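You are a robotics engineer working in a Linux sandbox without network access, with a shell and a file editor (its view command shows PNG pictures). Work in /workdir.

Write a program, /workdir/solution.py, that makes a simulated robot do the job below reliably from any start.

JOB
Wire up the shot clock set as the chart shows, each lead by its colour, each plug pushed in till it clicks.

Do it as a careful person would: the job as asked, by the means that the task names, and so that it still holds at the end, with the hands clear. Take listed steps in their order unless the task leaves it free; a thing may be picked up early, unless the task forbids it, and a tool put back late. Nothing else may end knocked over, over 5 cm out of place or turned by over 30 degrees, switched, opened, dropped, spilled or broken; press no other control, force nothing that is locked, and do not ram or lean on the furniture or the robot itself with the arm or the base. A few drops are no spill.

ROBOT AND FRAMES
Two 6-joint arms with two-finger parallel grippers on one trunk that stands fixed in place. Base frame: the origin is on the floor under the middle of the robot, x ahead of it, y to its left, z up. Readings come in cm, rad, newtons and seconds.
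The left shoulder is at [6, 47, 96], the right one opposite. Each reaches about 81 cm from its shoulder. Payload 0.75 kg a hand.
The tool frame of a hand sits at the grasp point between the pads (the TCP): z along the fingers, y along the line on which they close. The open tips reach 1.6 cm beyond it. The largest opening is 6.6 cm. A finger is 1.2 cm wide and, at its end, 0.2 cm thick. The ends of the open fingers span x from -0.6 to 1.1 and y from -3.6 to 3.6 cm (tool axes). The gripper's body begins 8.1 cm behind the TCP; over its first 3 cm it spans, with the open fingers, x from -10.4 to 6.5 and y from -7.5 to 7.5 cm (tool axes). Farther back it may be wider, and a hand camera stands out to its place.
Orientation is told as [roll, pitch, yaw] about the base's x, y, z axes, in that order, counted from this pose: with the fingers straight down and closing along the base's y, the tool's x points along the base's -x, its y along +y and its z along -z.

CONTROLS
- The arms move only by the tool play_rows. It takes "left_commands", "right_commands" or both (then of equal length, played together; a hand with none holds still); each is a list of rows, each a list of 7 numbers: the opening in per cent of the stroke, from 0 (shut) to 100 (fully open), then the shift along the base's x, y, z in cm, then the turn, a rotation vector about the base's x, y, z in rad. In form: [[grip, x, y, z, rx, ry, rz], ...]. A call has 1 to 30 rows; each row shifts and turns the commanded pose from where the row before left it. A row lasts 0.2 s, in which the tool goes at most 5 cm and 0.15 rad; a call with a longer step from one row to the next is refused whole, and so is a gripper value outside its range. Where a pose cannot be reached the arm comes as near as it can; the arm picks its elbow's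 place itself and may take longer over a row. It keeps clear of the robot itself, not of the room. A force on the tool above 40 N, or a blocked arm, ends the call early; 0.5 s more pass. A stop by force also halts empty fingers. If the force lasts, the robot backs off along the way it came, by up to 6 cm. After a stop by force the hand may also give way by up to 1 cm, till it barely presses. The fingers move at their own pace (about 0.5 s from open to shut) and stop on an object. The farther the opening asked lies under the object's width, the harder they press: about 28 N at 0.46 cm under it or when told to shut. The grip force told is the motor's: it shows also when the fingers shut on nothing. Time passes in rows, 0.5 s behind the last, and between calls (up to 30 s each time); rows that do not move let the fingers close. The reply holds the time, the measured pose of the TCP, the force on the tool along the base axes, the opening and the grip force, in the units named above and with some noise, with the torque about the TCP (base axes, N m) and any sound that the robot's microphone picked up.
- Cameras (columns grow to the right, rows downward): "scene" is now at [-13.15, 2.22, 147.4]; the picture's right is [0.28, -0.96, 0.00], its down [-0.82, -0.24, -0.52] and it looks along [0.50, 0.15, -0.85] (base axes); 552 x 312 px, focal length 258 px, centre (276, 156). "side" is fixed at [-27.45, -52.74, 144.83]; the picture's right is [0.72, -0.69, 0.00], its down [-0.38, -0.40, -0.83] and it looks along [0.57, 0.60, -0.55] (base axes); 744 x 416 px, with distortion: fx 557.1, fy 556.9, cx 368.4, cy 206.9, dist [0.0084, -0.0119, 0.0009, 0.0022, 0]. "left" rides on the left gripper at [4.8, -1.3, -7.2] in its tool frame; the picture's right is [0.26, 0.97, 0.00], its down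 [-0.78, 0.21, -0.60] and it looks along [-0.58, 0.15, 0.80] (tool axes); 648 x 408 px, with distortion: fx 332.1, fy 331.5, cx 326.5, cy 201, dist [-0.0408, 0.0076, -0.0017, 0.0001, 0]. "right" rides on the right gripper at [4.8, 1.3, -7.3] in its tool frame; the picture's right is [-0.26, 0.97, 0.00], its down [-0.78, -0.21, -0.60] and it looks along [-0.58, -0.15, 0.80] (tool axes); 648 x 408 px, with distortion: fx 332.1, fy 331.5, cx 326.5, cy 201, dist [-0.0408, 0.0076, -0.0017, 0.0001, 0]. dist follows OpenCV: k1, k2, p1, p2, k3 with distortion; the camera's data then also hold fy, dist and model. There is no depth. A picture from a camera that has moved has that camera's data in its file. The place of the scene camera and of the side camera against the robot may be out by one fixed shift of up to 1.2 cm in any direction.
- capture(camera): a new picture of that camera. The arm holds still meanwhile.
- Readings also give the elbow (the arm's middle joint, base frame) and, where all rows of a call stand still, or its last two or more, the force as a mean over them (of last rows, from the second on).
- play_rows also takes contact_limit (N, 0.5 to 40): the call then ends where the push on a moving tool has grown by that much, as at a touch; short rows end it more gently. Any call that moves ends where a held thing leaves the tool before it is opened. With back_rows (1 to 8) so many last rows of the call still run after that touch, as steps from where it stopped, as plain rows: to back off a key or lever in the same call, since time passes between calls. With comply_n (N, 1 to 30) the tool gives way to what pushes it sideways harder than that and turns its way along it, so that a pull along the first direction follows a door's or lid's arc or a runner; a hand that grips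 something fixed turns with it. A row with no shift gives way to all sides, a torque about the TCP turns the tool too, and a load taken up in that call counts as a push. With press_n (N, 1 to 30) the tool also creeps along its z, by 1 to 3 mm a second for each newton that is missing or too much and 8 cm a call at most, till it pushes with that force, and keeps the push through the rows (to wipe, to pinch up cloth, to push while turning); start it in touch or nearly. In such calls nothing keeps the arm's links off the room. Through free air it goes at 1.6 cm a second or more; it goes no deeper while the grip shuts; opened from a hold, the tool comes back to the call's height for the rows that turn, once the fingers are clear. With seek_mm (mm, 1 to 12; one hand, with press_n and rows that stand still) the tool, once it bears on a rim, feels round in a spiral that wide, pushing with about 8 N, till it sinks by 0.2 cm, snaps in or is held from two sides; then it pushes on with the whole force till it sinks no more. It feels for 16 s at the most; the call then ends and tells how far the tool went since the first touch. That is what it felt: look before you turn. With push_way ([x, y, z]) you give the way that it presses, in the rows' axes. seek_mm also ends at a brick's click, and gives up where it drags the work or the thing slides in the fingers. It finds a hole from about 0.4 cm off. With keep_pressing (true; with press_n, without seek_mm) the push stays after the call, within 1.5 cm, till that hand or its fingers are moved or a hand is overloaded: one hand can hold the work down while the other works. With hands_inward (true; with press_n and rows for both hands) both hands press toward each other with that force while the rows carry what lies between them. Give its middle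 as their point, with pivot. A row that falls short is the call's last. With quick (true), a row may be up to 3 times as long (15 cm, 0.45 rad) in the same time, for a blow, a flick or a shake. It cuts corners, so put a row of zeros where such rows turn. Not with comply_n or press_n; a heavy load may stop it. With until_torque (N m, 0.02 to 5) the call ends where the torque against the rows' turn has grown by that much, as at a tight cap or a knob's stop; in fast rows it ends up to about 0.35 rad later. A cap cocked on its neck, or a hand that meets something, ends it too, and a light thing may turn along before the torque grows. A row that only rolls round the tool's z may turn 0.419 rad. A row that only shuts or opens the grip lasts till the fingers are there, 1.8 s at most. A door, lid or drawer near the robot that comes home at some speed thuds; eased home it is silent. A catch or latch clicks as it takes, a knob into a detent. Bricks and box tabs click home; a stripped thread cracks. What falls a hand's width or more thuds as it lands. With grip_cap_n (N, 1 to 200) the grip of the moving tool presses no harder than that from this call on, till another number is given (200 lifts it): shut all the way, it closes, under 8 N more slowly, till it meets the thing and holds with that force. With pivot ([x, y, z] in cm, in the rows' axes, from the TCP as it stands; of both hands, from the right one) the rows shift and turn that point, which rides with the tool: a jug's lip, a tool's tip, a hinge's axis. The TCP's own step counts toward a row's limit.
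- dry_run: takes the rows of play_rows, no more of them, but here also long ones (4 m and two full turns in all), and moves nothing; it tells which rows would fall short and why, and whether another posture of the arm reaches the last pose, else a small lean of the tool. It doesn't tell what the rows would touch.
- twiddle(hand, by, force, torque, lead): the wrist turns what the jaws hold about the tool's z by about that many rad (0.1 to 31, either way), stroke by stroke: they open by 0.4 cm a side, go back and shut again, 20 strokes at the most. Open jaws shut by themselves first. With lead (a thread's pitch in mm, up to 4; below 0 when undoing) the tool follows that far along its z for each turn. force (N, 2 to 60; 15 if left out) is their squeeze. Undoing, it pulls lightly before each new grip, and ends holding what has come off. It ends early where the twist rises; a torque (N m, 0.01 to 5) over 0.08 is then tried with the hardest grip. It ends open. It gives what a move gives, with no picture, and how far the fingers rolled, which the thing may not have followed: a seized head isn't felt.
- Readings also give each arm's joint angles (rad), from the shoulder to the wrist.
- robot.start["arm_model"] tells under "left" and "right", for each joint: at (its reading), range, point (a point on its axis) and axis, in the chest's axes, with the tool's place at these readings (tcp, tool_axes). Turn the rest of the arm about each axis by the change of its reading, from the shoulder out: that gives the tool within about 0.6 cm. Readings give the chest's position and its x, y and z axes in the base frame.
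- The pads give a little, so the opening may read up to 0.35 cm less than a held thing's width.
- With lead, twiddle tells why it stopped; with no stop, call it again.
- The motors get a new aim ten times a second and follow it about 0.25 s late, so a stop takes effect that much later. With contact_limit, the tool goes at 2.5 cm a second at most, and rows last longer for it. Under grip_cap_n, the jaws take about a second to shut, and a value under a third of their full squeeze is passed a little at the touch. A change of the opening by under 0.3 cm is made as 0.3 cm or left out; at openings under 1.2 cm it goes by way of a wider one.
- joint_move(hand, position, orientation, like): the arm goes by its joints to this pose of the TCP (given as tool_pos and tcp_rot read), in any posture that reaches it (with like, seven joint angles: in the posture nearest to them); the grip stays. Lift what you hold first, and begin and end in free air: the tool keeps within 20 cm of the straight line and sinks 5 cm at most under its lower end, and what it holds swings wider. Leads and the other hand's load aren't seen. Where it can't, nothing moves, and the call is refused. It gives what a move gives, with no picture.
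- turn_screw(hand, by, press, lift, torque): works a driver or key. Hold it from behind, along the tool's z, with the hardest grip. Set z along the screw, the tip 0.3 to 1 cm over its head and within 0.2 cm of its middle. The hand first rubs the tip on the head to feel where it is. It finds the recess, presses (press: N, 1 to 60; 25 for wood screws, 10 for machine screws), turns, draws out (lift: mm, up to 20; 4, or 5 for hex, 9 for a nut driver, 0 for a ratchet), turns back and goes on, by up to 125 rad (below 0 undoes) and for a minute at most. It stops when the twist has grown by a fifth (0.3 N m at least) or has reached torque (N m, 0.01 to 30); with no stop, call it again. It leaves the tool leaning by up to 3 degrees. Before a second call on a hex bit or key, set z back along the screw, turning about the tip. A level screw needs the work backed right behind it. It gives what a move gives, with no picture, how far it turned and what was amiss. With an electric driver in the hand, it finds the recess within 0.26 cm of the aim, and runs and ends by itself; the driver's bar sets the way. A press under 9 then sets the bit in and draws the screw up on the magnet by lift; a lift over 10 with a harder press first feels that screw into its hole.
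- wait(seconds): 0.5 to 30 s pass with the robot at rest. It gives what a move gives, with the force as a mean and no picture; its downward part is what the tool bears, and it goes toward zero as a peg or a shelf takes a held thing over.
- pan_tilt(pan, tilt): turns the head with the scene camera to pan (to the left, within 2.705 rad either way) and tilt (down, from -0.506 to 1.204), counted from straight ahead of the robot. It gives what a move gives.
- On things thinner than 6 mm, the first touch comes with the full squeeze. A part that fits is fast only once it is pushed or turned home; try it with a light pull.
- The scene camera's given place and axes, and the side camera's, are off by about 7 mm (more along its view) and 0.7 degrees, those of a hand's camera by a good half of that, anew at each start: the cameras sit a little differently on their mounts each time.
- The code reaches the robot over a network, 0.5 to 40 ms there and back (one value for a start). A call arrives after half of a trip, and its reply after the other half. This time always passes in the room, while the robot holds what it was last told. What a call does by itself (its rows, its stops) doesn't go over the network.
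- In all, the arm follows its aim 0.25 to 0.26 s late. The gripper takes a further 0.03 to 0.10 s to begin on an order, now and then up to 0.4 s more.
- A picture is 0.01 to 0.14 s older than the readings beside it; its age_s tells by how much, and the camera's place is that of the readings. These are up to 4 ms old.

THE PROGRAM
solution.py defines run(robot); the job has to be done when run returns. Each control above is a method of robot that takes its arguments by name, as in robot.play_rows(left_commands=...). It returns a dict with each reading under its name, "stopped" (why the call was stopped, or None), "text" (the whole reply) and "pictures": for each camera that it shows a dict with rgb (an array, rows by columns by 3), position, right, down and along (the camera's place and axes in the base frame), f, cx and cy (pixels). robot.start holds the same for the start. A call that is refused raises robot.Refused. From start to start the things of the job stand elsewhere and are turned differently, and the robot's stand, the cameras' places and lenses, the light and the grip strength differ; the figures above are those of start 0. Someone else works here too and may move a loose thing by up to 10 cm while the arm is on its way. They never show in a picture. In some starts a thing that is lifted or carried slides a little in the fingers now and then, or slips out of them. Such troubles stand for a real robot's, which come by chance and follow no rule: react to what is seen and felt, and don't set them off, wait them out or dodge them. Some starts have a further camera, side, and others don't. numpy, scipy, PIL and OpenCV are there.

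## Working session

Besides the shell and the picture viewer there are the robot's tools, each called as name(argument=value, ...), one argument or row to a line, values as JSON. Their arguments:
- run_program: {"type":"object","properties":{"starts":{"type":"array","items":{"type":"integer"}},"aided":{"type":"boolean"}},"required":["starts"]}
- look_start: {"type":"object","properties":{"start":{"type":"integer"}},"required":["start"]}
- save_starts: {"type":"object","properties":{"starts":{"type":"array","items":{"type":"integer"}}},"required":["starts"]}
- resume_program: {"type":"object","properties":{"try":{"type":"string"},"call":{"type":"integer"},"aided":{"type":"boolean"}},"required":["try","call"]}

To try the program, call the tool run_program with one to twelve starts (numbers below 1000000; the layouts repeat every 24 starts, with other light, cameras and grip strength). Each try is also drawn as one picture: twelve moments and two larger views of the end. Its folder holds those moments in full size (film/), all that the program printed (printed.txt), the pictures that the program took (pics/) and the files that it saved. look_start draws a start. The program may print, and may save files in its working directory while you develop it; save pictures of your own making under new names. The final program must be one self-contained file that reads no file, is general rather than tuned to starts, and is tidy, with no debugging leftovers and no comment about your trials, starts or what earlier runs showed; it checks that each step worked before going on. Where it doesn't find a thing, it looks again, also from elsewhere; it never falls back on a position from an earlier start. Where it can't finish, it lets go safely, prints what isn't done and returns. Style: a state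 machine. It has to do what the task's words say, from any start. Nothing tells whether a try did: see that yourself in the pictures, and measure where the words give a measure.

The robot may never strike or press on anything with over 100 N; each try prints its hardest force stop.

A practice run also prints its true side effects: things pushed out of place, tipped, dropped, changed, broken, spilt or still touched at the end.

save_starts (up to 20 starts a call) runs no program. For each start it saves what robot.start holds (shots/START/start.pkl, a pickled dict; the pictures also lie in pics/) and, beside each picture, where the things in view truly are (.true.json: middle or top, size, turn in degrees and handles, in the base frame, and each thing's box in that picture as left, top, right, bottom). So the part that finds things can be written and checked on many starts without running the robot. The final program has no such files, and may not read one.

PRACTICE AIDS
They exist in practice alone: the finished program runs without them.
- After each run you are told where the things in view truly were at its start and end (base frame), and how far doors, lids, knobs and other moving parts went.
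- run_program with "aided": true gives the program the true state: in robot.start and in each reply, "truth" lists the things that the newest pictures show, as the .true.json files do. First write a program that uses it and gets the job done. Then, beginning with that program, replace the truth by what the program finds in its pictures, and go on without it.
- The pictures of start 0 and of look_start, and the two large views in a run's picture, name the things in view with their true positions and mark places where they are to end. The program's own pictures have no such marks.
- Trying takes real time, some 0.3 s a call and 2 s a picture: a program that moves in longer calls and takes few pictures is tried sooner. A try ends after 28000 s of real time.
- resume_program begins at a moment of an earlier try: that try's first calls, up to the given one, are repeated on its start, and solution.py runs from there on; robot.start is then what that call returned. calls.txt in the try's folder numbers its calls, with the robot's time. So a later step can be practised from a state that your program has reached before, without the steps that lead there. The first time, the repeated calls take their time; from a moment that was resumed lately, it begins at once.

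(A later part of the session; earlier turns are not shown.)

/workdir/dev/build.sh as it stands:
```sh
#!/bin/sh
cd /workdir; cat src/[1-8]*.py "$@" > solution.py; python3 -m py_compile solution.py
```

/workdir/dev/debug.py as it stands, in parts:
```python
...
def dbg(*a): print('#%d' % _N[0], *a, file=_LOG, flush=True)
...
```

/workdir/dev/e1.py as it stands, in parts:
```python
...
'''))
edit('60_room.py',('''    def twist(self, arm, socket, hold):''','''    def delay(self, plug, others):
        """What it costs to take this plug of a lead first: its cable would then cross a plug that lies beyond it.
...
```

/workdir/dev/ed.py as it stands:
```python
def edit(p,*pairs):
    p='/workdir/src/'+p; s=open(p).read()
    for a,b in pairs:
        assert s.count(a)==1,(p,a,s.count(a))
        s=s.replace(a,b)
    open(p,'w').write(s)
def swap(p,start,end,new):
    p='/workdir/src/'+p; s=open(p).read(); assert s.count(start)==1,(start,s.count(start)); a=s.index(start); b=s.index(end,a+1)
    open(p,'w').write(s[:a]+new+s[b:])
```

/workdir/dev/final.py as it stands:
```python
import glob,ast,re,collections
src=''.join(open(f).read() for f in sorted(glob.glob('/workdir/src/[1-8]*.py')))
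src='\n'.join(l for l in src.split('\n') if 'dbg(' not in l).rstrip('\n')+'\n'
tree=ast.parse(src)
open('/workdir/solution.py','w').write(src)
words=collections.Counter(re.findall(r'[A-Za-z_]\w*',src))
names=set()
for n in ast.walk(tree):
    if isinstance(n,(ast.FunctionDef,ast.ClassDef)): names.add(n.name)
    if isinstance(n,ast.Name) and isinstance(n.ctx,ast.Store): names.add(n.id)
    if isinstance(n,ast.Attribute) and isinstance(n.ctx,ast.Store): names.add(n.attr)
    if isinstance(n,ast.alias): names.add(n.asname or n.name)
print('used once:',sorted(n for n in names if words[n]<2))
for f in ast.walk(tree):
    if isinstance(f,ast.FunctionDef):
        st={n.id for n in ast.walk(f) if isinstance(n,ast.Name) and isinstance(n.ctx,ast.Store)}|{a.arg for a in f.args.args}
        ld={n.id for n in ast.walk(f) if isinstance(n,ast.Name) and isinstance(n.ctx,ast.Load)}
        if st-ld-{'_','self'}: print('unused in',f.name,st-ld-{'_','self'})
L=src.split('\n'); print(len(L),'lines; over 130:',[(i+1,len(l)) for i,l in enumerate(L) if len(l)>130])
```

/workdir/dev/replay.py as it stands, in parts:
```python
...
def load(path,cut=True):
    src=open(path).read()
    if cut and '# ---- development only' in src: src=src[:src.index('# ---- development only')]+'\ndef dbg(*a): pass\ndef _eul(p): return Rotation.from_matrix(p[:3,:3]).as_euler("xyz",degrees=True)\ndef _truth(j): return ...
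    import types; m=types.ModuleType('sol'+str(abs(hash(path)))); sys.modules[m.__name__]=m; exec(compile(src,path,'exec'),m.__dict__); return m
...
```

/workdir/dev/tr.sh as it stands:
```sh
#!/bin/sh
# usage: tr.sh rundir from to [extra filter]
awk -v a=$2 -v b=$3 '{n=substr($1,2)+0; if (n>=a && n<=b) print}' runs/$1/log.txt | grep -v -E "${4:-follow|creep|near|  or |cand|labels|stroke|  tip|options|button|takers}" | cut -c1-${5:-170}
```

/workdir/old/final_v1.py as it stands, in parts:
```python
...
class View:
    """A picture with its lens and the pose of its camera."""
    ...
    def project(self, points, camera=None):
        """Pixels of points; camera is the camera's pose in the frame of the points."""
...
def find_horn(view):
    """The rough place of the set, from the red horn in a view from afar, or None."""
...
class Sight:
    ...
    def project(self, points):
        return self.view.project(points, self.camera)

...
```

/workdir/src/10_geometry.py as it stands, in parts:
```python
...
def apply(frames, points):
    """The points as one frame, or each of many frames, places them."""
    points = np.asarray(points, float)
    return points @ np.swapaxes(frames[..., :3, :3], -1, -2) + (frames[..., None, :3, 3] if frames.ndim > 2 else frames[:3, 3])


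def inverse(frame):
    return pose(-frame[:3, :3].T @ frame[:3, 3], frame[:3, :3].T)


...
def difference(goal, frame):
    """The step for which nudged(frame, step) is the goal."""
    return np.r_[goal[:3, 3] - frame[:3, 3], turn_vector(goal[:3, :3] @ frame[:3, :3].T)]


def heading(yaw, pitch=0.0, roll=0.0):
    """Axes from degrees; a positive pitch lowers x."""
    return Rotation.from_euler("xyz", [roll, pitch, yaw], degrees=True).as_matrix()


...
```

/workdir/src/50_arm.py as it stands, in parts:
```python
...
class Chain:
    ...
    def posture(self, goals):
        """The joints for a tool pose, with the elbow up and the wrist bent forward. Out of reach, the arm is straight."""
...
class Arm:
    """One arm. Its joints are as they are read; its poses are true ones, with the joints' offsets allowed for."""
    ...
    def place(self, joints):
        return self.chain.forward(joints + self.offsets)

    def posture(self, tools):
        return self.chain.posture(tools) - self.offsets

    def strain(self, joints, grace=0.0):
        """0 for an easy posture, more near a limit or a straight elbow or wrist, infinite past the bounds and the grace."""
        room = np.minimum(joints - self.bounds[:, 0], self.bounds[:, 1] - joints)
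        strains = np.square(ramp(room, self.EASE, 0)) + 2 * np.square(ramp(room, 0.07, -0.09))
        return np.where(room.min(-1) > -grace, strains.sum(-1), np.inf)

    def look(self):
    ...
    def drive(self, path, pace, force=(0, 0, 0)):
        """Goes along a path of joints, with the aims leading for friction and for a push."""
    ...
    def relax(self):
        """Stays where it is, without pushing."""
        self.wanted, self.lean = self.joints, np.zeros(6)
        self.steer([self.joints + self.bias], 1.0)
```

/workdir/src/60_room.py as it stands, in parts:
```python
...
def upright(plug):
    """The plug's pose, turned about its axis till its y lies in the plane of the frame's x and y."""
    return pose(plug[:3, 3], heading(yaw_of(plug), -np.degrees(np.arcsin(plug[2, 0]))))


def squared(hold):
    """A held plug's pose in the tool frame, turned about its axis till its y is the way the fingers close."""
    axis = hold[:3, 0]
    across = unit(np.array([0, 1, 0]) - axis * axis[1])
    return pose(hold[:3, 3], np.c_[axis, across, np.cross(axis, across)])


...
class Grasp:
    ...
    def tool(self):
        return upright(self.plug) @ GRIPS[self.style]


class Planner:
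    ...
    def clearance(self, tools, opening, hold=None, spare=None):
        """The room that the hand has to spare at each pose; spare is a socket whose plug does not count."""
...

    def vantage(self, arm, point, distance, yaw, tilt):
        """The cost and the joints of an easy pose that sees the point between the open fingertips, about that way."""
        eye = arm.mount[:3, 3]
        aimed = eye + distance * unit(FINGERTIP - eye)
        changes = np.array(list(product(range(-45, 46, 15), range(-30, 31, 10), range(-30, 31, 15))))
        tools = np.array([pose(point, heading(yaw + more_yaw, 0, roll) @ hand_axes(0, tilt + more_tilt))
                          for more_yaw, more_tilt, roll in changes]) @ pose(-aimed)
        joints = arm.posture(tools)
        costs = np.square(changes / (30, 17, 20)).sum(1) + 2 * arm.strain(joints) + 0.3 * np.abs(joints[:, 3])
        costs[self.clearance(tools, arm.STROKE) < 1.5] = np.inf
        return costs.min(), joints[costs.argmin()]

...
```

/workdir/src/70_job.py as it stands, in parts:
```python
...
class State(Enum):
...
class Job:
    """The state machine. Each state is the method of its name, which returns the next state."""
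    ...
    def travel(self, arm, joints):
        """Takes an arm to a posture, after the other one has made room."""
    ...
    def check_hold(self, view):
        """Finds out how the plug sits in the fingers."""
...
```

View /workdir/dev/a.png

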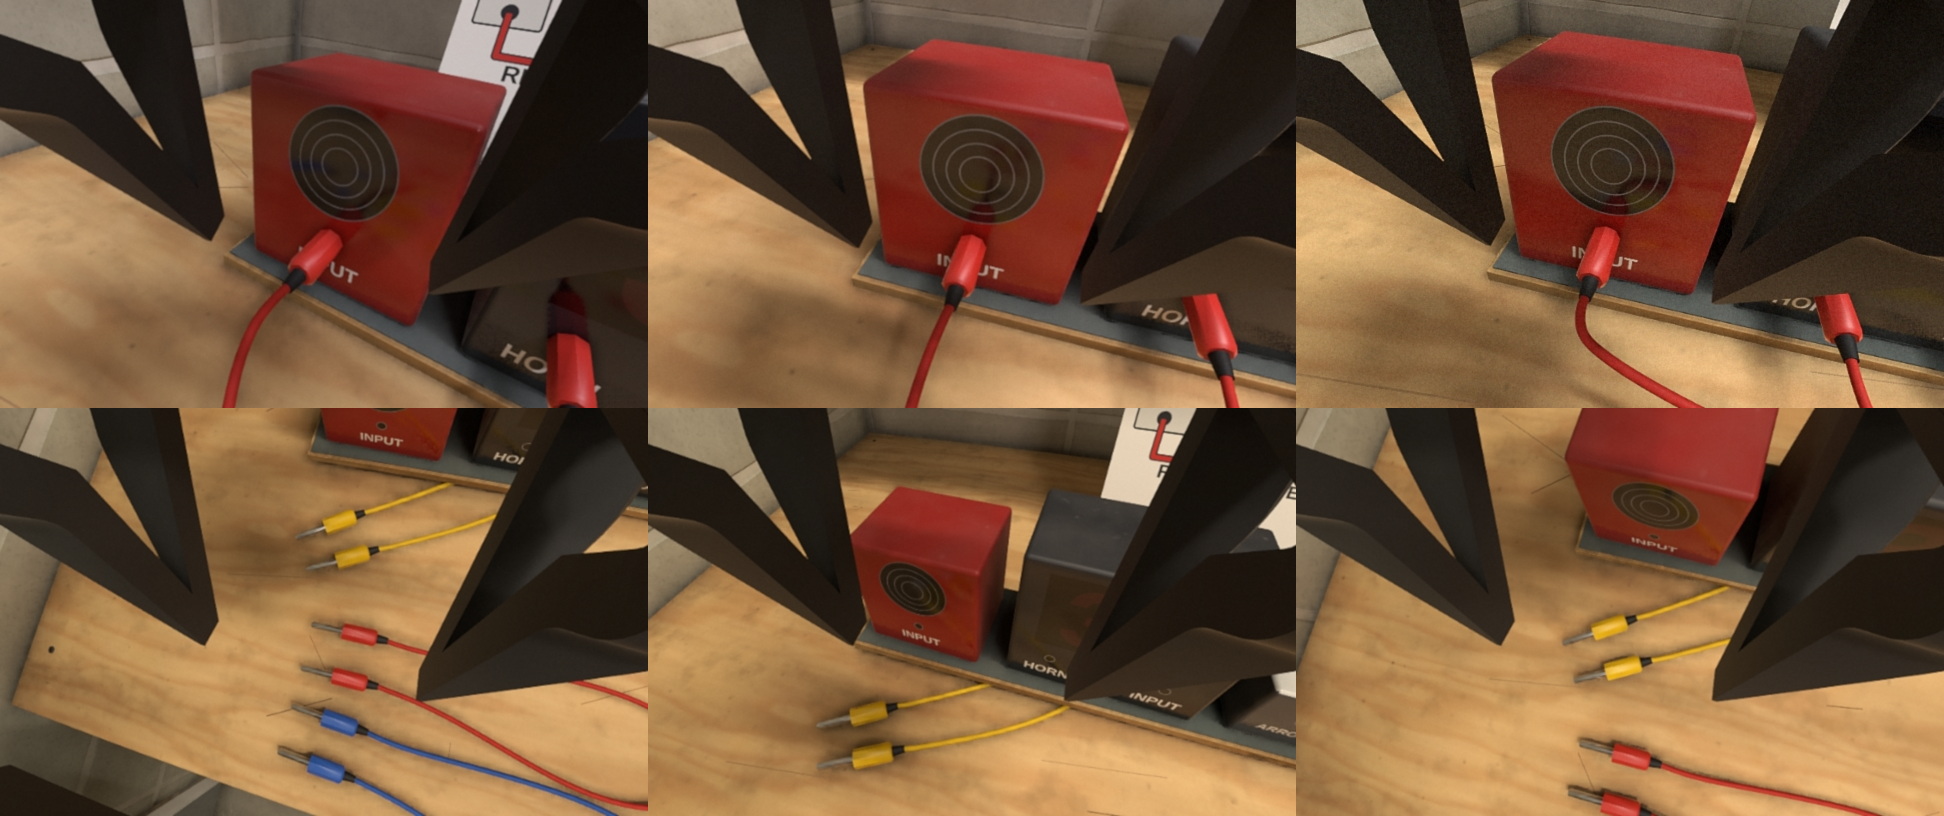

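```bash
cd /workdir && rm -rf old/src_v5 && cp -r src old/src_v5 && python3 - <<'EOF'
import sys; sys.path.insert(0,'/workdir/dev')
from ed import *
edit('60_room.py',('''    def vantage(self, arm''','''    def drawing(self, arm, plug, hold):
        """The path that takes a held plug farthest from where its lead may be caught, with the pull along the plug."""
        anchor, paths = apply(upright(plug), (-14, 0, 0)), []
        for yaw in range(105, 256, 15):
            places = plug[:3, 3] + (0, 0, 3) + np.outer(np.arange(0, 33, 1.5), heading(yaw)[:, 0])
            spans = (places - anchor) @ (1, 1j, 0)
            tools = np.array(list(map(pose, places, map(heading, np.angle(spans, deg=True))))) @ inverse(squared(hold))
            path = arm.posture(tools)
            free = np.logical_and.accumulate((self.clearance(tools, 1.4, hold) > 0.8) & (arm.strain(path) < np.inf))
            paths.append((np.abs(spans[free]).max(initial=0) * (1 - 0.3 * np.cos(np.radians(yaw))), path[free]))
            dbg('      drawing', yaw, free.sum(), paths[-1][0])
        return max(paths, key=lambda option: option[0])[1]

    def vantage(self, arm'''))
EOF
cat > dev/exp11.py <<'EOF'

WIRING = {"arrow INPUT": "yellow", "console ARROW": "yellow"}
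def _show(tag):
    dbg(tag, ' '.join('%s%s/%s' % (t['name'], t['centre'], t.get('yaw')) for t in _TRUTH if 'yellow' in t['name'] or 'set board' in t['name'] or 'horn' in t['name']))
_read = Arm.read
def _r(a, reply):
    _read(a, reply); a.force = np.array(reply[a.side + '_force'])
Arm.read = _r
def _stage(self):
    arm = self.arm
    path = self.planner.drawing(arm, self.plan.plug, self.hold)
    self.travel(arm, path[0]); _show('before'); dbg('force', arm.force)
    try:
        for i in range(len(path) - 1):
            arm.drive(path[i:i + 2], 0.5)
            dbg('pull', i, arm.tool[:3, 3], difference(arm.place(arm.wanted), arm.tool)[:3], arm.force, arm.opening)
            if i % 3 == 2:
                with suppress(Setback): self.check_hold(arm.look())
                self.robot.capture(camera='scene'); _show('   ')
    except Setback as e: dbg('X', e)
    arm.relax(); self.robot.capture(camera='scene'); _show('after')
    return State.DONE
Job.stage = _stage
EOF
sh dev/build.sh dev/debug.py dev/exp11.py
```

```text
(no output)
```

run_program(
  starts=[2,26],
  aided=true,
)

```text
start 2: the program ran to its end; ended at 123 s after 74 calls; force stops 1, the hardest at 40 N; side effects: none; picture: runs/031_start2/film.png
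truly, at the start (base frame, cm): blue lead middle [24.8, 17.0, 73.4]; blue plug middle [25.1, 33.8, 73.7], turned 8.0 degrees; blue plug middle [29.1, 33.6, 73.7], turned 13.0 degrees; red lead middle [33.5, 16.9, 73.4]; red plug middle [32.8, 33.6, 73.7], turned 11.0 degrees; red plug middle [36.8, 33.7, 73.7], turned 9.0 degrees; yellow lead middle [53.6, 22.4, 73.3]; yellow plug middle [43.2, 35.9, 73.7], turned 33.0 degrees; yellow plug middle [46.4, 37.8, 73.7], turned -146.0 degrees; white lead middle [36.2, -31.0, 74.3]; white plug middle [41.8, -16.7, 74.8], turned -8.0 degrees; hand switch middle [34.9, -15.8, 75.3], turned -98.0 degrees; game console middle [57.9, -4.9, 77.5], turned -91.0 degrees; game horn middle [58.5, 34.4, 80.3], turned -93.0 degrees; shot clock set board middle [58.0, 1.6, 73.8], turned -91.0 degrees; shot clock middle [58.1, 18.2, 81.2], turned -93.0 degrees
truly, at the end (base frame, cm): blue lead middle [24.8, 17.0, 73.4]; blue plug middle [25.1, 33.8, 73.7], turned 8.0 degrees; blue plug middle [29.1, 33.6, 73.7], turned 13.0 degrees; red lead middle [33.5, 16.9, 73.4]; red plug middle [32.8, 33.6, 73.7], turned 11.0 degrees; red plug middle [36.8, 33.7, 73.7], turned 9.0 degrees; yellow lead middle [53.6, 22.4, 73.4]; yellow plug middle [43.4, 36.0, 73.7], turned -153.0 degrees; yellow plug middle [46.7, 38.0, 73.7], turned -150.0 degrees; white lead middle [36.2, -31.0, 74.3]; white plug middle [41.8, -16.7, 74.8], turned -8.0 degrees; game horn middle [58.5, 34.3, 80.3], turned -93.0 degrees; shot clock middle [58.1, 18.2, 81.2], turned -93.0 degrees; hand switch board middle [36.7, -28.1, 73.5], turned -98.0 degrees; possession arrow middle [57.0, -28.5, 79.9], turned -91.0 degrees; hand switch middle [34.9, -15.8, 75.3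], turned -98.0 degrees
stage, arrow INPUT: the left arm did not finish its move: stopped in row 4 (left hand): the force on the tool passed its limit at 40 N (the readings are from after the stop); the commanded pose is now the measured one
Not done: arrow INPUT (yellow), console ARROW (yellow)

start 26: the program crashed; ended at 146 s after 86 calls; force stops 2, the hardest at 40 N; side effects: clock yellow lead a is still touched; picture: runs/031_start26/film.png
truly, at the start (base frame, cm): blue lead middle [24.8, 17.0, 73.4]; blue plug middle [25.1, 33.8, 73.7], turned 8.0 degrees; blue plug middle [29.1, 33.6, 73.7], turned 13.0 degrees; red lead middle [33.5, 16.9, 73.4]; red plug middle [32.8, 33.6, 73.7], turned 11.0 degrees; red plug middle [36.8, 33.7, 73.7], turned 9.0 degrees; yellow lead middle [53.6, 22.4, 73.3]; yellow plug middle [43.2, 35.9, 73.7], turned 33.0 degrees; yellow plug middle [46.4, 37.8, 73.7], turned -146.0 degrees; white lead middle [36.2, -31.0, 74.3]; white plug middle [41.8, -16.7, 74.8], turned -8.0 degrees; hand switch middle [34.9, -15.8, 75.3], turned -98.0 degrees; game console middle [57.9, -4.9, 77.5], turned -91.0 degrees; game horn middle [58.5, 34.4, 80.3], turned -93.0 degrees; shot clock set board middle [58.0, 1.6, 73.8], turned -91.0 degrees; hand switch board middle [36.7, -28.1, 73.5], turned -98.0 degrees
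truly, at the end (base frame, cm): blue lead middle [24.8, 17.0, 73.4]; blue plug middle [25.1, 33.8, 73.7], turned 8.0 degrees; blue plug middle [29.1, 33.6, 73.7], turned 13.0 degrees; red lead middle [33.5, 16.9, 73.4]; red plug middle [32.8, 33.6, 73.7], turned 11.0 degrees; red plug middle [36.8, 33.7, 73.7], turned 9.0 degrees; yellow lead middle [53.6, 22.1, 74.3]; yellow plug middle [44.3, 34.1, 80.1], turned 80.0 degrees; yellow plug middle [46.9, 38.1, 73.8], turned 117.0 degrees; white lead middle [36.2, -31.0, 74.3]; white plug middle [41.8, -16.7, 74.8], turned -8.0 degrees; game horn middle [58.5, 34.3, 80.3], turned -93.0 degrees; shot clock middle [58.1, 18.2, 81.2], turned -93.0 degrees; shot clock set board middle [58.0, 1.6, 73.8], turned -91.0 degrees; hand switch board middle [36.7, -28.1, 73.5], turned -98.0 degrees; game console middle [58.0, -4.9, 77.5], turned -91.0 degrees
stage, arrow INPUT: the left arm did not finish its move: stopped in row 4 (left hand): the force on the tool passed its limit at 40 N (the readings are from after the stop); the commanded pose is now the measured one
stage, arrow INPUT: the left arm did not finish its move: stopped in row 5 (left hand): the force on the tool passed its limit at 40 N (the readings are from after the stop); the commanded pose is now the measured one
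Traceback (most recent call last):
  File "solution.py", line 1775, in run
    try: _run(_Spy(robot))
         ~~~~^^^^^^^^^^^^^
  File "solution.py", line 1721, in run
    Job(robot).run()
    ~~~~~~~~~~~~~~^^
  File "solution.py", line 1233, in run
    state = getattr(self, state.name.lower())()
  File "solution.py", line 1791, in _stage
    self.travel(arm, path[0]); _show('before'); dbg('force', arm.force)
                     ~~~~^^^
IndexError: index 0 is out of bounds for axis 0 with size 0
```

```bash
cd /workdir && cp old/final_v1.py solution.py; for s in 2 26; do sh dev/tr.sh 031_start$s 24 200 'follow|creep|near|  or |cand|labels|button|takers|delay' 260; done
```

```text
#25 CHOOSE None right
#25 SEARCH arrow INPUT right
#28     options ('left', 6.19, [0.0, -12.0, 0.0, -1.9, 3.0], False)
#28     options ('left', 5.21, [0.0, 0.0, 0.0, -1.9, 3.0], False)
#28 SCOUT arrow INPUT left
#28       spot [39.09  9.88 73.7 ] 40 5.51 0.08
#30 GRASP arrow INPUT left
#32     replan 6.67 [0.0, -12.0, 0.0, -1.5, 3.0] False
#35     plug [45.09 38.95 73.6 ] [  7.4    0.29 123.59]
#40     closed 1.39
#42     hold [0.41 0.02 3.48] [ -7.95 -56.67   0.49] 1.33
#42 STAGE arrow INPUT left
#42       drawing 105 7 24.47574646139164
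#42       drawing 120 8 28.16126306370266
#42       drawing 135 11 34.97766385462498
#42       drawing 150 11 35.569247094470995
#42       drawing 165 9 31.381232300219377
#42       drawing 180 6 24.95256846814205
#42       drawing 195 4 20.652934896819787
#42       drawing 210 3 18.267317124468974
#42       drawing 225 3 16.969632087468703
#42       drawing 240 3 16.09979469848584
#42       drawing 255 3 15.086847604824746
#43 STOPPED stopped in row 4 (left hand): the force on the tool passed its limit at 40 N (the readings are from after the stop); the commanded pose is now the measured one
#43 SETBACK the left arm did not finish its move: stopped in row 4 (left hand): the force on the tool passed its limit at 40 N (the readings are from after the stop); the commanded pose is now the measured one
#43 RECOVER arrow INPUT left
#48 CHOOSE arrow INPUT left
#48 SEARCH arrow INPUT left
#50     options ('left', 8.52, [0.0, -12.0, -12.0, -1.1, 3.0], False)
#50     options ('left', 5.83, [0.0, 0.0, 0.0, -2.3, 3.0], False)
#50 SCOUT arrow INPUT left
#50       spot [37.59  2.38 73.7 ] 20 3.0 0.0
#52 GRASP arrow INPUT left
#54     replan 5.86 [0.0, 0.0, 0.0, -2.3, 3.0] False
#57     plug [42.01 36.79 73.74] [-11.67   0.81 119.84]
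#62     closed 1.33
#64     hold [ 2.06 -0.04  3.43] [ -3.63 -43.14  -0.96] 1.33
#64 STAGE arrow INPUT left
#64       drawing 105 11 30.98879781081032
#64       drawing 120 12 35.073340509784906
#64       drawing 135 14 40.259544440663106
#64       drawing 150 11 35.276188352011125
#64       drawing 165 9 30.977869579570875
#64       drawing 180 8 27.653301843489942
#64       drawing 195 7 23.8347397867492
#64       drawing 210 6 19.984038667737323
#64       drawing 225 5 16.96813470772876
#64       drawing 240 5 16.098374072141407
#64       drawing 255 5 15.08551635970248
#65 before yellow lead[53.7, 22.4, 73.8]/None yellow plug[43.1, 35.5, 77.0]/-27.0 yellow plug[46.6, 38.0, 73.8]/120.0 game horn[58.5, 34.3, 80.3]/-93.0 shot clock set board[58.0, 1.6, 73.8]/-91.0
#65 force [ 4.5 -6.6  2.5]
#66 pull 0 [42.13 34.97 78.5 ] [-0.3   1.47 -0.45] [ 19.5 -15.9 -10.9] 1.33
#67 pull 1 [41.46 35.12 78.8 ] [-0.66  2.4  -0.75] [ 24.7 -22.5 -13.3] 1.33
#68 pull 2 [40.22 37.1  78.59] [-0.46  1.5  -0.55] [ 18.  -16.5  -9.8] 1.34
#70     yellow lead[53.6, 22.4, 73.7]/None yellow plug[42.4, 35.5, 76.9]/73.0 yellow plug[46.6, 38.0, 73.7]/-149.0 game horn[58.5, 34.3, 80.3]/-93.0 shot clock set board[58.0, 1.6, 73.8]/-91.0
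#71 pull 3 [39.1  38.83 78.45] [-0.37  0.84 -0.41] [ 14.5 -12.1  -7.8] 0.5
#72 STOPPED stopped in row 4 (left hand): the held thing left the tool; the commanded pose is now the measured one
#72 X the left arm did not finish its move: stopped in row 4 (left hand): the held thing left the tool; the commanded pose is now the measured one
#74 after yellow lead[53.6, 22.4, 73.4]/None yellow plug[43.4, 36.0, 73.7]/-153.0 yellow plug[46.7, 38.0, 73.7]/-150.0 game horn[58.5, 34.3, 80.3]/-93.0
#74 END real 153 cpu 21 MEM 197
#25 CHOOSE None right
#25 SEARCH arrow INPUT right
#28     options ('left', 5.97, [0.0, -12.0, 0.0, -1.9, 3.0], False)
#28     options ('left', 5.21, [0.0, 0.0, 0.0, -1.9, 3.0], False)
#28 SCOUT arrow INPUT left
#28       spot [40.44 -0.77 73.7 ] 20 6.52 0.25
#30 GRASP arrow INPUT left
#32     replan 6.09 [0.0, -12.0, 0.0, -1.9, 3.0] False
#35     plug [45.31 38.65 73.75] [  2.31   1.83 123.63]
#40     closed 1.4
#42     hold [0.52 0.02 3.95] [-15.54 -61.05   0.53] 1.33
#42 STAGE arrow INPUT left
#42       drawing 105 7 24.46686021241707
#42       drawing 120 8 28.15291463293877
#42       drawing 135 11 34.97054918855579
#42       drawing 150 10 33.72303202635413
#42       drawing 165 9 31.377119470706006
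#42       drawing 180 8 28.147238044546455
#42       drawing 195 8 25.793221342625557
#42       drawing 210 4 18.856157529254247
#42       drawing 225 4 16.961171684668493
#42       drawing 240 3 16.091767962994595
#42       drawing 255 4 15.079325885611018
#43 STOPPED stopped in row 4 (left hand): the force on the tool passed its limit at 40 N (the readings are from after the stop); the commanded pose is now the measured one
#43 SETBACK the left arm did not finish its move: stopped in row 4 (left hand): the force on the tool passed its limit at 40 N (the readings are from after the stop); the commanded pose is now the measured one
#43 RECOVER arrow INPUT left
#48 CHOOSE arrow INPUT left
#48 SEARCH arrow INPUT left
#50     options ('left', 5.89, [15.0, 0.0, 0.0, -1.1, 3.0], False)
#50     options ('left', 7.01, [0.0, -12.0, -12.0, -1.1, 3.0], False)
#50 SCOUT arrow INPUT left
#50       spot [40.44 -0.77 73.7 ] 20 2.77 0.0
#52 GRASP arrow INPUT left
#54     replan 7.61 [0.0, -12.0, -12.0, -1.1, 3.0] False
#57     plug [45.55 38.81 73.86] [ -0.1   -2.05 123.37]
#62     closed 1.36
#64     hold [0.32 0.06 3.3 ] [-14.88 -57.22   1.67] 1.33
#64 STAGE arrow INPUT left
#64       drawing 105 7 24.473581861672905
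#64       drawing 120 8 28.152727947829202
#64       drawing 135 11 34.96027009011564
#64       drawing 150 11 35.54239902816204
#64       drawing 165 9 31.347828367560492
#64       drawing 180 7 26.49146861271542
#64       drawing 195 4 20.62349911531218
#64       drawing 210 4 18.829683633112488
#64       drawing 225 3 16.958938880144284
#64       drawing 240 3 16.089649608615648
#64       drawing 255 4 15.077340811249098
#65 STOPPED stopped in row 5 (left hand): the force on the tool passed its limit at 40 N (the readings are from after the stop); the commanded pose is now the measured one
#65 SETBACK the left arm did not finish its move: stopped in row 5 (left hand): the force on the tool passed its limit at 40 N (the readings are from after the stop); the commanded pose is now the measured one
#65 RECOVER arrow INPUT left
#70 CHOOSE arrow INPUT left
#70 SEARCH arrow INPUT left
#72     options ('left', 8.54, [0.0, -12.0, -24.0, -1.9, 3.0], False)
#72     options ('left', 6.4, [15.0, 0.0, -12.0, -2.3, 3.0], False)
#72 SCOUT arrow INPUT left
#72       spot [40.44 -3.77 73.7 ] 0 2.64 0.0
#74 GRASP arrow INPUT left
#76     replan 6.68 [15.0, 0.0, -12.0, -2.3, 3.0] False
#79     plug [42.29 36.58 73.72] [-13.05  -1.99 119.65]
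#84     closed 1.33
#86     hold [ 3.2  -0.07  1.32] [  0.59 -13.04  -0.8 ] 1.33
#86 STAGE arrow INPUT left
#86       drawing 105 0 0.0
#86       drawing 120 0 0.0
#86       drawing 135 0 0.0
#86       drawing 150 0 0.0
#86       drawing 165 0 0.0
#86       drawing 180 0 0.0
#86       drawing 195 0 0.0
#86       drawing 210 0 0.0
#86       drawing 225 0 0.0
#86       drawing 240 0 0.0
#86       drawing 255 0 0.0
#86 Traceback (most recent call last):
#86 END real 172 cpu 27 MEM 209
```

```bash
cd /workdir && rm -rf src && cp -r old/src_v5 src && python3 dev/final.py && cmp solution.py old/final_v1.py; python3 - <<'EOF'
import glob,cv2,numpy as np
F=sorted(glob.glob('runs/030_start121/pics/*.png')); print([f.split('/')[-1][:-4] for f in F][:26])
F=[f for f in F if not f.split('/')[-1].startswith('000')][:15]
ims=[]
for f in F:
    im=cv2.imread(f); im=im if 'scene' in f else im[::-1,::-1]
    im=cv2.resize(im,(380,240),interpolation=cv2.INTER_AREA); cv2.putText(im,f.split('/')[-1][:-4],(4,18),0,.6,(0,255,0),2); ims.append(im)
cv2.imwrite('dev/a.png',np.vstack([np.hstack(ims[i:i+5]) for i in (0,5,10)]))
EOF
```

```text
used once: ['carry', 'choose', 'inspect', 'locate', 'recover', 'regrip', 'release', 'scout', 'seat', 'stage']
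1687 lines; over 130: []
['000_left', '000_right', '000_scene', '000_side', '005_scene', '007_left', '010_left', '012_left', '015_left', '017_left', '022_scene', '024_left', '026_left', '029_left', '031_left', '034_left', '038_right', '040_right', '043_right', '045_right', '048_right', '050_right', '053_right', '056_right', '059_right', '068_right']
```

View /workdir/dev/a.png

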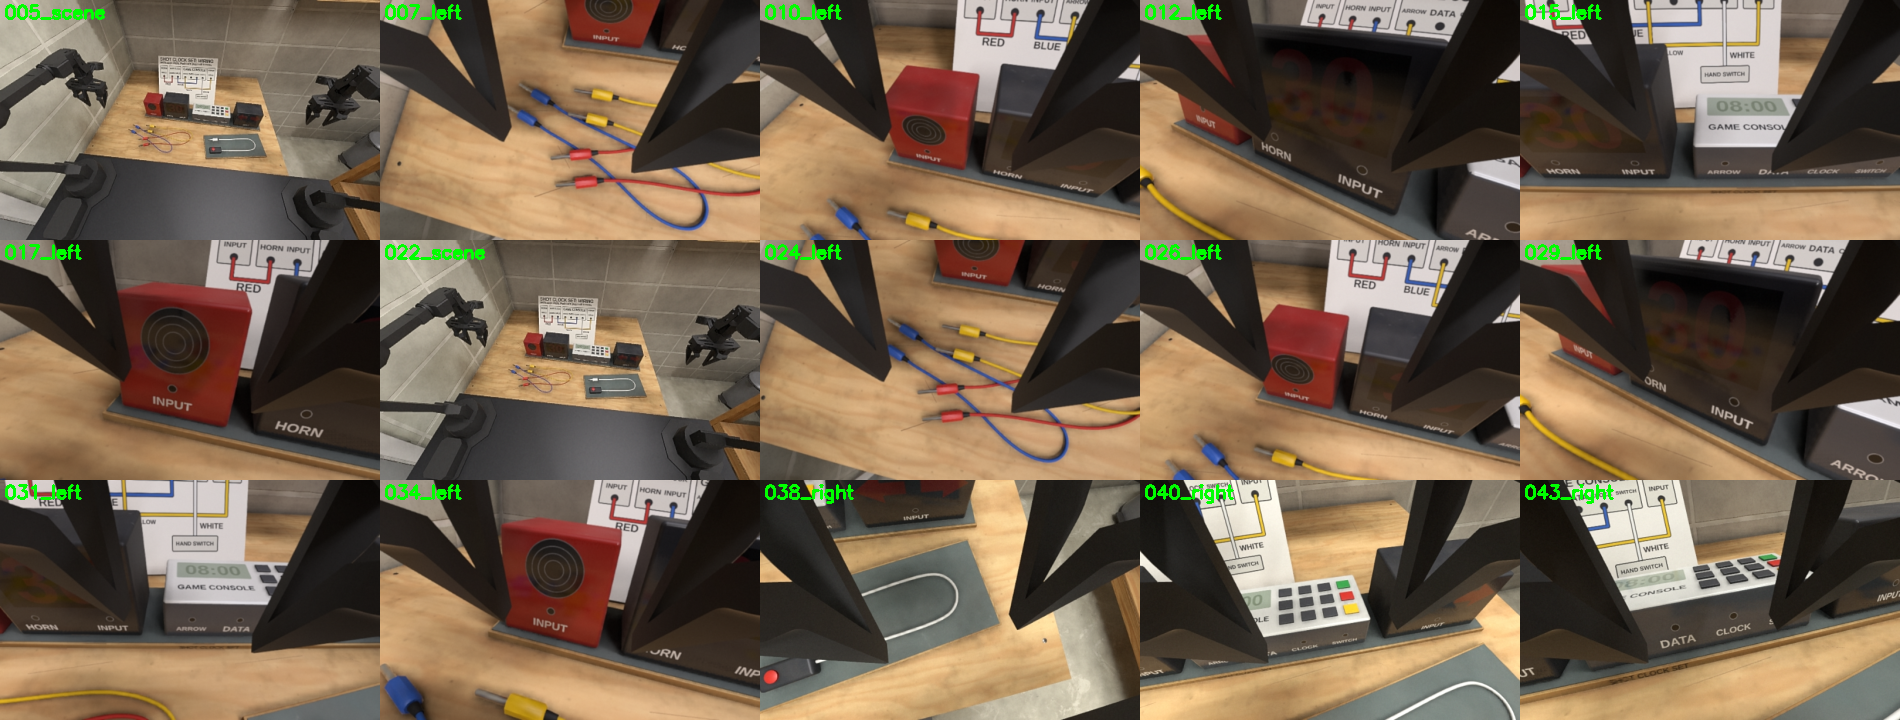

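```bash
cd /workdir && cat > dev/exp12.py <<'EOF'

Job.choose = lambda self: State.DONE if self.calibration.trusted or self.surveys > 3 else State.LOCATE
EOF
sh dev/build.sh dev/debug.py dev/exp12.py
```

```text
(no output)
```

run_program(
  starts=[121],
  aided=true,
)

```text
start 121: the program ran to its end; ended at 43 s after 25 calls; force stops 0; side effects: none; picture: runs/032_start121/film.png
truly, at the start (base frame, cm): blue lead middle [34.8, 27.3, 73.4]; blue plug middle [39.4, 43.6, 73.7], turned -48.0 degrees; blue plug middle [43.1, 42.1, 73.7], turned -115.0 degrees; red lead middle [36.9, 17.4, 73.5]; red plug middle [31.1, 33.0, 73.7], turned -167.0 degrees; red plug middle [34.8, 34.4, 74.2], turned 129.0 degrees; yellow lead middle [41.0, 16.2, 73.5]; yellow plug middle [40.5, 33.0, 73.7], turned 83.0 degrees; yellow plug middle [44.5, 32.8, 73.7], turned 101.0 degrees; white lead middle [36.9, -24.3, 74.3]; white plug middle [38.3, -9.1, 74.8], turned 8.0 degrees; hand switch middle [31.4, -10.1, 75.3], turned -82.0 degrees; game console middle [55.8, -7.1, 77.3], turned -92.0 degrees; shot clock middle [56.5, 16.4, 80.8], turned -92.0 degrees; shot clock set board middle [56.1, -0.6, 73.5], turned -92.0 degrees; game horn middle [57.1, 32.3, 79.8], turned -92.0 degrees
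truly, at the end (base frame, cm): blue lead middle [34.8, 27.3, 73.4]; blue plug middle [39.4, 43.6, 73.7], turned -48.0 degrees; blue plug middle [43.1, 42.1, 73.7], turned -115.0 degrees; red lead middle [36.9, 17.4, 73.5]; red plug middle [31.1, 33.0, 73.7], turned -167.0 degrees; red plug middle [34.8, 34.4, 74.2], turned 129.0 degrees; yellow lead middle [41.0, 16.2, 73.5]; yellow plug middle [40.5, 33.0, 73.7], turned 83.0 degrees; yellow plug middle [44.5, 32.8, 73.7], turned 101.0 degrees; white lead middle [36.9, -24.3, 74.3]; white plug middle [38.3, -9.1, 74.8], turned 8.0 degrees; hand switch board middle [36.5, -21.5, 73.5], turned -82.0 degrees; possession arrow middle [54.7, -30.6, 79.8], turned -92.0 degrees; hand switch middle [31.4, -10.1, 75.3], turned -82.0 degrees; game console middle [55.8, -7.1, 77.3], turned -92.0 degrees; shot clock set board middle [56.1, -0.6, 73.5], turned -92.0 degrees
Not done: console SWITCH (white), arrow INPUT (yellow), console ARROW (yellow), clock INPUT (blue), console CLOCK (blue), clock HORN (red), horn INPUT (red)
```

```bash
cd /workdir && cp old/final_v1.py solution.py; sh dev/tr.sh 032_start121 0 200 'creep|near|  or |cand|button|takers|delay' 220
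```

```text
#0 LOCATE None left
#1     follow left 6 [ -0. -23. 116.   0.  86.  -0.] miss [ 0.22  0.04 -0.35] [ 0.05  0.81  0.02 -0.17 -0.32  0.17]
#2     follow right 21 [ -1. -23. 115.   1.  88.  -1.] miss [ 0.09  0.03 -0.83] [ 0.94  0.32  1.33 -1.03 -1.55  1.21]
#4 SURVEY None left
#5     follow left 9 [21. 16. 97.  9. 93. 19.] miss [ 0.03 -0.1   0.29] [ 0.01 -0.21 -0.32  0.23  0.33 -0.15]
#7     follow left 6 [29. 14. 95. -3. 68. 30.] miss [ 0.16 -0.06  0.62] [-0.28 -0.65 -0.28  0.56 -0.04 -0.3 ]
#8     labels {} [54.94  0.85  0.  ] [0. 0. 0.] [0. 0. 0. 0. 0. 0.] [0. 0. 0. 0. 0. 0. 0. 0.]
#9     follow left 10 [ 48.  36.  84. -29.  52.  80.] miss [ 0.16 -0.32  0.37] [-0.04 -0.11 -0.64  0.56  0.02 -0.47]
#10     labels {'horn INPUT': 5, 'clock HORN': 5, 'clock INPUT': 6, 'console ARROW': 3} [52.25  0.82 -0.  ] [-0.02 -0.01  0.14] [-0.3  0.  -0.  -1.9  0.9 -0. ] [ 0. -0.  0.  0. -0. -0.  0. -0.]
#11     follow left 9 [52. 40. 62. -4. 70. 38.] miss [0.24 0.11 0.38] [-0.21 -0.1  -0.53 -0.13  0.52 -0.13]
#12     labels {'clock HORN': 5, 'clock INPUT': 5, 'console ARROW': 6, 'console DATA': 5} [52.17  0.61 -0.  ] [-0.01 -0.12 -0.92] [-0.4  0.1  0.  -2.1  0.2 -0.9] [ 0. -0. -0.  0. -0. -0.  0. -0.]
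#13     follow left 12 [ 30.  14. 123. -30.  25.  58.] miss [-0.05 -0.13 -0.09] [-0.09  0.15 -0.21  1.61 -0.03 -1.9 ]
#14     labels {'horn INPUT': 6, 'clock HORN': 1, 'clock INPUT': 3} [52.16  0.66  0.01] [ 0.04 -0.11 -0.85] [-0.4  0.1 -0.  -2.1  0.4 -0.9] [ 0. -0. -0.  0. -0. -0. -0.  0.]
#15     follow left 13 [ -0. -23. 116.   1.  86.  -1.] miss [-0.21  0.19 -0.49] [ 0.46  0.3   0.72 -1.1  -0.07  0.88]
#16     follow right 9 [ 25.  11. 102.  11.  91.  23.] miss [ 0.3   0.02 -0.38] [-0.07  0.91 -0.47 -0.21 -0.21 -0.41]
#18     follow right 10 [46. 27. 73. -4. 77. 46.] miss [0.38 0.01 0.21] [-0.35  0.4  -1.07  0.12  0.53 -0.08]
#19     labels {'console CLOCK': 3, 'console SWITCH': 6, 'arrow INPUT': 6} [51.44 -0.07  0.02] [ 0.05 -0.14 -1.82] [ 0.1  0.1 -0.1  0.1 -0.5 -2.7] [ 0. -0. -0.  0. -0. -0.  0. -0.]
#20     follow right 7 [ 56.  38.  80. -27.  51.  73.] miss [0.49 0.2  0.35] [-0.34  0.52 -1.74  0.53  1.04 -0.27]
#21     labels {'console DATA': 5, 'console CLOCK': 6, 'arrow INPUT': 6} [51.31 -0.19  0.01] [ 0.06 -0.12 -1.96] [-0.1  0.1 -0.1  0.4 -0.2 -2.8] [ 0. -0. -0.  0. -0. -0.  0. -0.]
#22     follow right 9 [52. 39. 62. -5. 71. 30.] miss [0.08 0.13 0.56] [ 0.23 -0.48 -0.13 -0.63 -0.09  0.46]
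#23     labels {'console ARROW': 6, 'console DATA': 5, 'console CLOCK': 6, 'console SWITCH': 7} [51.31 -0.18  0.01] [ 0.05 -0.1  -1.96] [-0.1  0.  -0.1  0.4 -0.1 -2.9] [ 0. -0.  0.  0. -0. -0.  0. -0.]
#24     follow right 12 [ 38.  14. 120. -32.  29.  66.] miss [ 0.1  -0.04 -0.08] [ 0.1   0.23 -0.01 -1.21 -0.02  1.72]
#25     labels {'console CLOCK': 4, 'arrow INPUT': 6} [51.24 -0.25  0.05] [-0.   -0.11 -2.02] [-0.  -0.  -0.   0.4 -0.  -2.8] [ 0. -0.  0.  0. -0.  0.  0. -0.]
#25 CHOOSE None right
#25 END real 41 cpu 9 MEM 150
```

```bash
cd /workdir && cat > dev/t6.py <<'EOF'
import sys,json,glob; sys.path.insert(0,'dev')
from replay import *
S=load('old/final_v1.py')
T={121:(57.1,32.3),122:(58.5,34.4),123:(54.5,39.4),124:(57.1,37.5),125:(58.1,32.5),126:(50.7,37.2),127:(52.8,40.2),128:(52.4,35.8),129:(56.5,36.4),130:(61.1,32.6),131:(54.8,36.2),132:(47.6,39.3)}
ims=[]
for s,t in T.items():
    for f in sorted(glob.glob('runs/030_start%d/pics/*scene.png'%s))[1:]:
        p=json.load(open(f[:-3]+'json')); p['rgb']=cv2.imread(f)[...,::-1]
        v=S.View(p); pl=S.find_horn(v); print(s,f[-13:],pl+(4.5,33)-t)
        c=v.project((*t,80)); ims.append(cv2.resize(cv2.getRectSubPix(cv2.imread(f),(60,60),tuple(map(float,c))),None,fx=4,fy=4,interpolation=cv2.INTER_NEAREST))
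EOF
python3 dev/t6.py; grep -h -m1 "labels" runs/029_*/log.txt runs/028_*/log.txt runs/027_*/log.txt | cut -c1-140
```

```text
121 005_scene.png [2.53 1.6 ]
121 022_scene.png [2.55 1.6 ]
122 005_scene.png [ 0.22 -0.49]
123 005_scene.png [1.35 1.4 ]
124 005_scene.png [0.97 1.78]
125 005_scene.png [1.65 1.17]
126 005_scene.png [-1.15 -0.62]
127 005_scene.png [1.6  0.84]
128 005_scene.png [3.15 2.58]
129 005_scene.png [0.53 1.03]
130 005_scene.png [2.56 0.74]
131 005_scene.png [0.54 1.02]
132 004_scene.png [0.1 1. ]
#8     labels {'horn INPUT': 6, 'clock HORN': 4, 'console ARROW': 1} [52.47  3.44 -0.  ] [ 0.02 -0.07  0.51] [-0.   0.1  0.1  1.9  1.  -0.1]
#8     labels {'horn INPUT': 6, 'clock HORN': 5, 'clock INPUT': 5, 'console ARROW': 1} [47.32  4.54  0.  ] [0.02 0.06 1.  ] [-0.1 -0.1 -0.1 
#8     labels {} [59.39  0.14  0.  ] [0. 0. 0.] [0. 0. 0. 0. 0. 0.] [0. 0. 0. 0. 0. 0. 0. 0.]
#8     labels {'horn INPUT': 6, 'clock HORN': 2, 'clock INPUT': 1} [52.73  0.52  0.01] [-0.    0.07 -1.21] [-0.3  0.  -0.  -2.6 -0.7  1.5] [
#8     labels {} [52.8   3.05  0.  ] [0. 0. 0.] [0. 0. 0. 0. 0. 0.] [0. 0. 0. 0. 0. 0. 0. 0.]
#8     labels {'horn INPUT': 6, 'clock HORN': 4} [49.75  3.12  0.01] [ 0.02  0.01 -0.91] [-0.3  0.1 -0.   0.9 -1.2  1.8] [ 0.  0. -0. -0. -0
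#8     labels {'horn INPUT': 6, 'clock HORN': 5} [51.91  1.31 -0.  ] [-0.02 -0.02 -0.62] [ 0.1  0.1  0.1 -0.6  0.8 -0.1] [-0. -0.  0.  0. -0
#8     labels {'horn INPUT': 6, 'clock HORN': 5, 'clock INPUT': 5} [49.67 -3.1   0.01] [-0.01  0.02  1.5 ] [-0.   0.2  0.1 -2.8  0.3 -0.3] [
#8     labels {'horn INPUT': 6, 'clock HORN': 4, 'clock INPUT': 5, 'console ARROW': 3} [52.97  6.49  0.01] [-0.    0.09  2.21] [ 0.2 -0.  -0
#8     labels {'horn INPUT': 6, 'clock HORN': 5, 'console ARROW': 1} [43.54  4.38  0.  ] [ 0.   -0.11  1.09] [-0.1  0.2  0.1  1.   1.5  0.2]
#8     labels {'horn INPUT': 6} [51.13  6.88  0.  ] [-0.02 -0.01  2.43] [ 0.1  0.2  0.2 -3.4  1.5 -1.7] [ 0. -0. -0. -0. -0.  0.  0.  0.]
#8     labels {'horn INPUT': 6, 'clock HORN': 5, 'clock INPUT': 1, 'console ARROW': 6} [53.78 -1.51 -0.  ] [ 0.03 -0.14  0.8 ] [-0.3  0.   0
#8     labels {} [50.02  6.12  0.  ] [0. 0. 0.] [0. 0. 0. 0. 0. 0.] [0. 0. 0. 0. 0. 0. 0. 0.]
#8     labels {'horn INPUT': 6, 'clock HORN': 5, 'clock INPUT': 6} [56.42  0.23  0.01] [ 0.02  0.12 -1.89] [-0.2  0.  -0.1 -1.1 -1.9  1.4] [
#8     labels {'horn INPUT': 6, 'clock HORN': 4, 'console ARROW': 5} [51.68  1.    0.  ] [ 0.03 -0.02  1.46] [ 0.   0.   0.1  2.1  0.2 -0.7]
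#8     labels {'horn INPUT': 6, 'clock HORN': 5, 'console ARROW': 4} [53.25 -0.86  0.01] [ 0.02  0.04 -0.24] [ 0.  -0.  -0.   1.3 -0.9 -0. ]
#8     labels {'horn INPUT': 6, 'clock HORN': 3, 'clock INPUT': 6, 'console ARROW': 1} [52.45  0.38  0.01] [-0.    0.15 -2.12] [-0.1  0.1  0
#8     labels {'horn INPUT': 6, 'clock HORN': 4, 'clock INPUT': 6, 'console ARROW': 1} [49.48 -3.23  0.01] [-0.02  0.04  0.98] [ 0.1  0.2  0
#8     labels {'horn INPUT': 6, 'clock HORN': 5, 'console ARROW': 3} [43.98  3.01  0.  ] [ 0.02 -0.08  1.69] [ 0.   0.1  0.1  2.3  0.6 -0.5]
#8     labels {'horn INPUT': 6} [50.91  6.96 -0.  ] [-0.03 -0.05  2.51] [ 0.1  0.2  0.1 -3.4  1.8 -1.5] [-0. -0. -0.  0.  0.  0. -0.  0.]
#7     labels {'horn INPUT': 6, 'clock HORN': 4, 'clock INPUT': 2, 'console ARROW': 1} [52.24  4.78 -0.  ] [-0.01 -0.13  0.13] [-0.2  0.2  0
#8     labels {'horn INPUT': 6, 'clock HORN': 5} [49.68  6.7   0.  ] [ 0.02 -0.05  2.57] [ 0.   0.1  0.   1.1  0.4 -0.9] [-0. -0.  0. -0.  0
#8     labels {'clock INPUT': 5} [48.13  3.47 -0.01] [-0.02 -0.    4.68] [ 0.3 -0.2 -0.1 -1.2 -0.6 -2.5] [-0.  0. -0.  0. -0. -0. -0.  0.]
#8     labels {'horn INPUT': 6, 'clock HORN': 5, 'console ARROW': 4} [51.18  3.94  0.  ] [-0.01 -0.02 -0.55] [ 0.1  0.2  0.1 -0.7  0.8 -0.1]
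#8     labels {} [58.96 -0.2   0.  ] [0. 0. 0.] [0. 0. 0. 0. 0. 0.] [0. 0. 0. 0. 0. 0. 0. 0.]
#8     labels {'horn INPUT': 6, 'clock HORN': 4, 'clock INPUT': 6} [50.72  4.63  0.01] [-0.    0.11 -0.16] [-0.1  0.  -0.  -3.  -1.3  0.5] [
#8     labels {'horn INPUT': 6, 'clock HORN': 2, 'clock INPUT': 5} [43.7   5.88  0.  ] [ 0.   -0.13  1.93] [-0.1  0.2  0.1  0.7  1.7 -0. ] [
#8     labels {'horn INPUT': 6, 'clock HORN': 5, 'clock INPUT': 3, 'console ARROW': 2} [52.31  1.24  0.  ] [ 0.03 -0.07  2.42] [-0.1  0.1  0
#8     labels {'horn INPUT': 6, 'clock HORN': 5, 'clock INPUT': 6} [48.65  1.61  0.02] [-0.04  0.1  -0.29] [-0.   0.3  0.1 -5.4  0.2  0.2] [
#8     labels {'horn INPUT': 6, 'clock HORN': 5, 'clock INPUT': 6, 'console ARROW': 6} [54.   -0.67  0.01] [0.02 0.01 0.63] [-0.1  0.1 -0.1 
```

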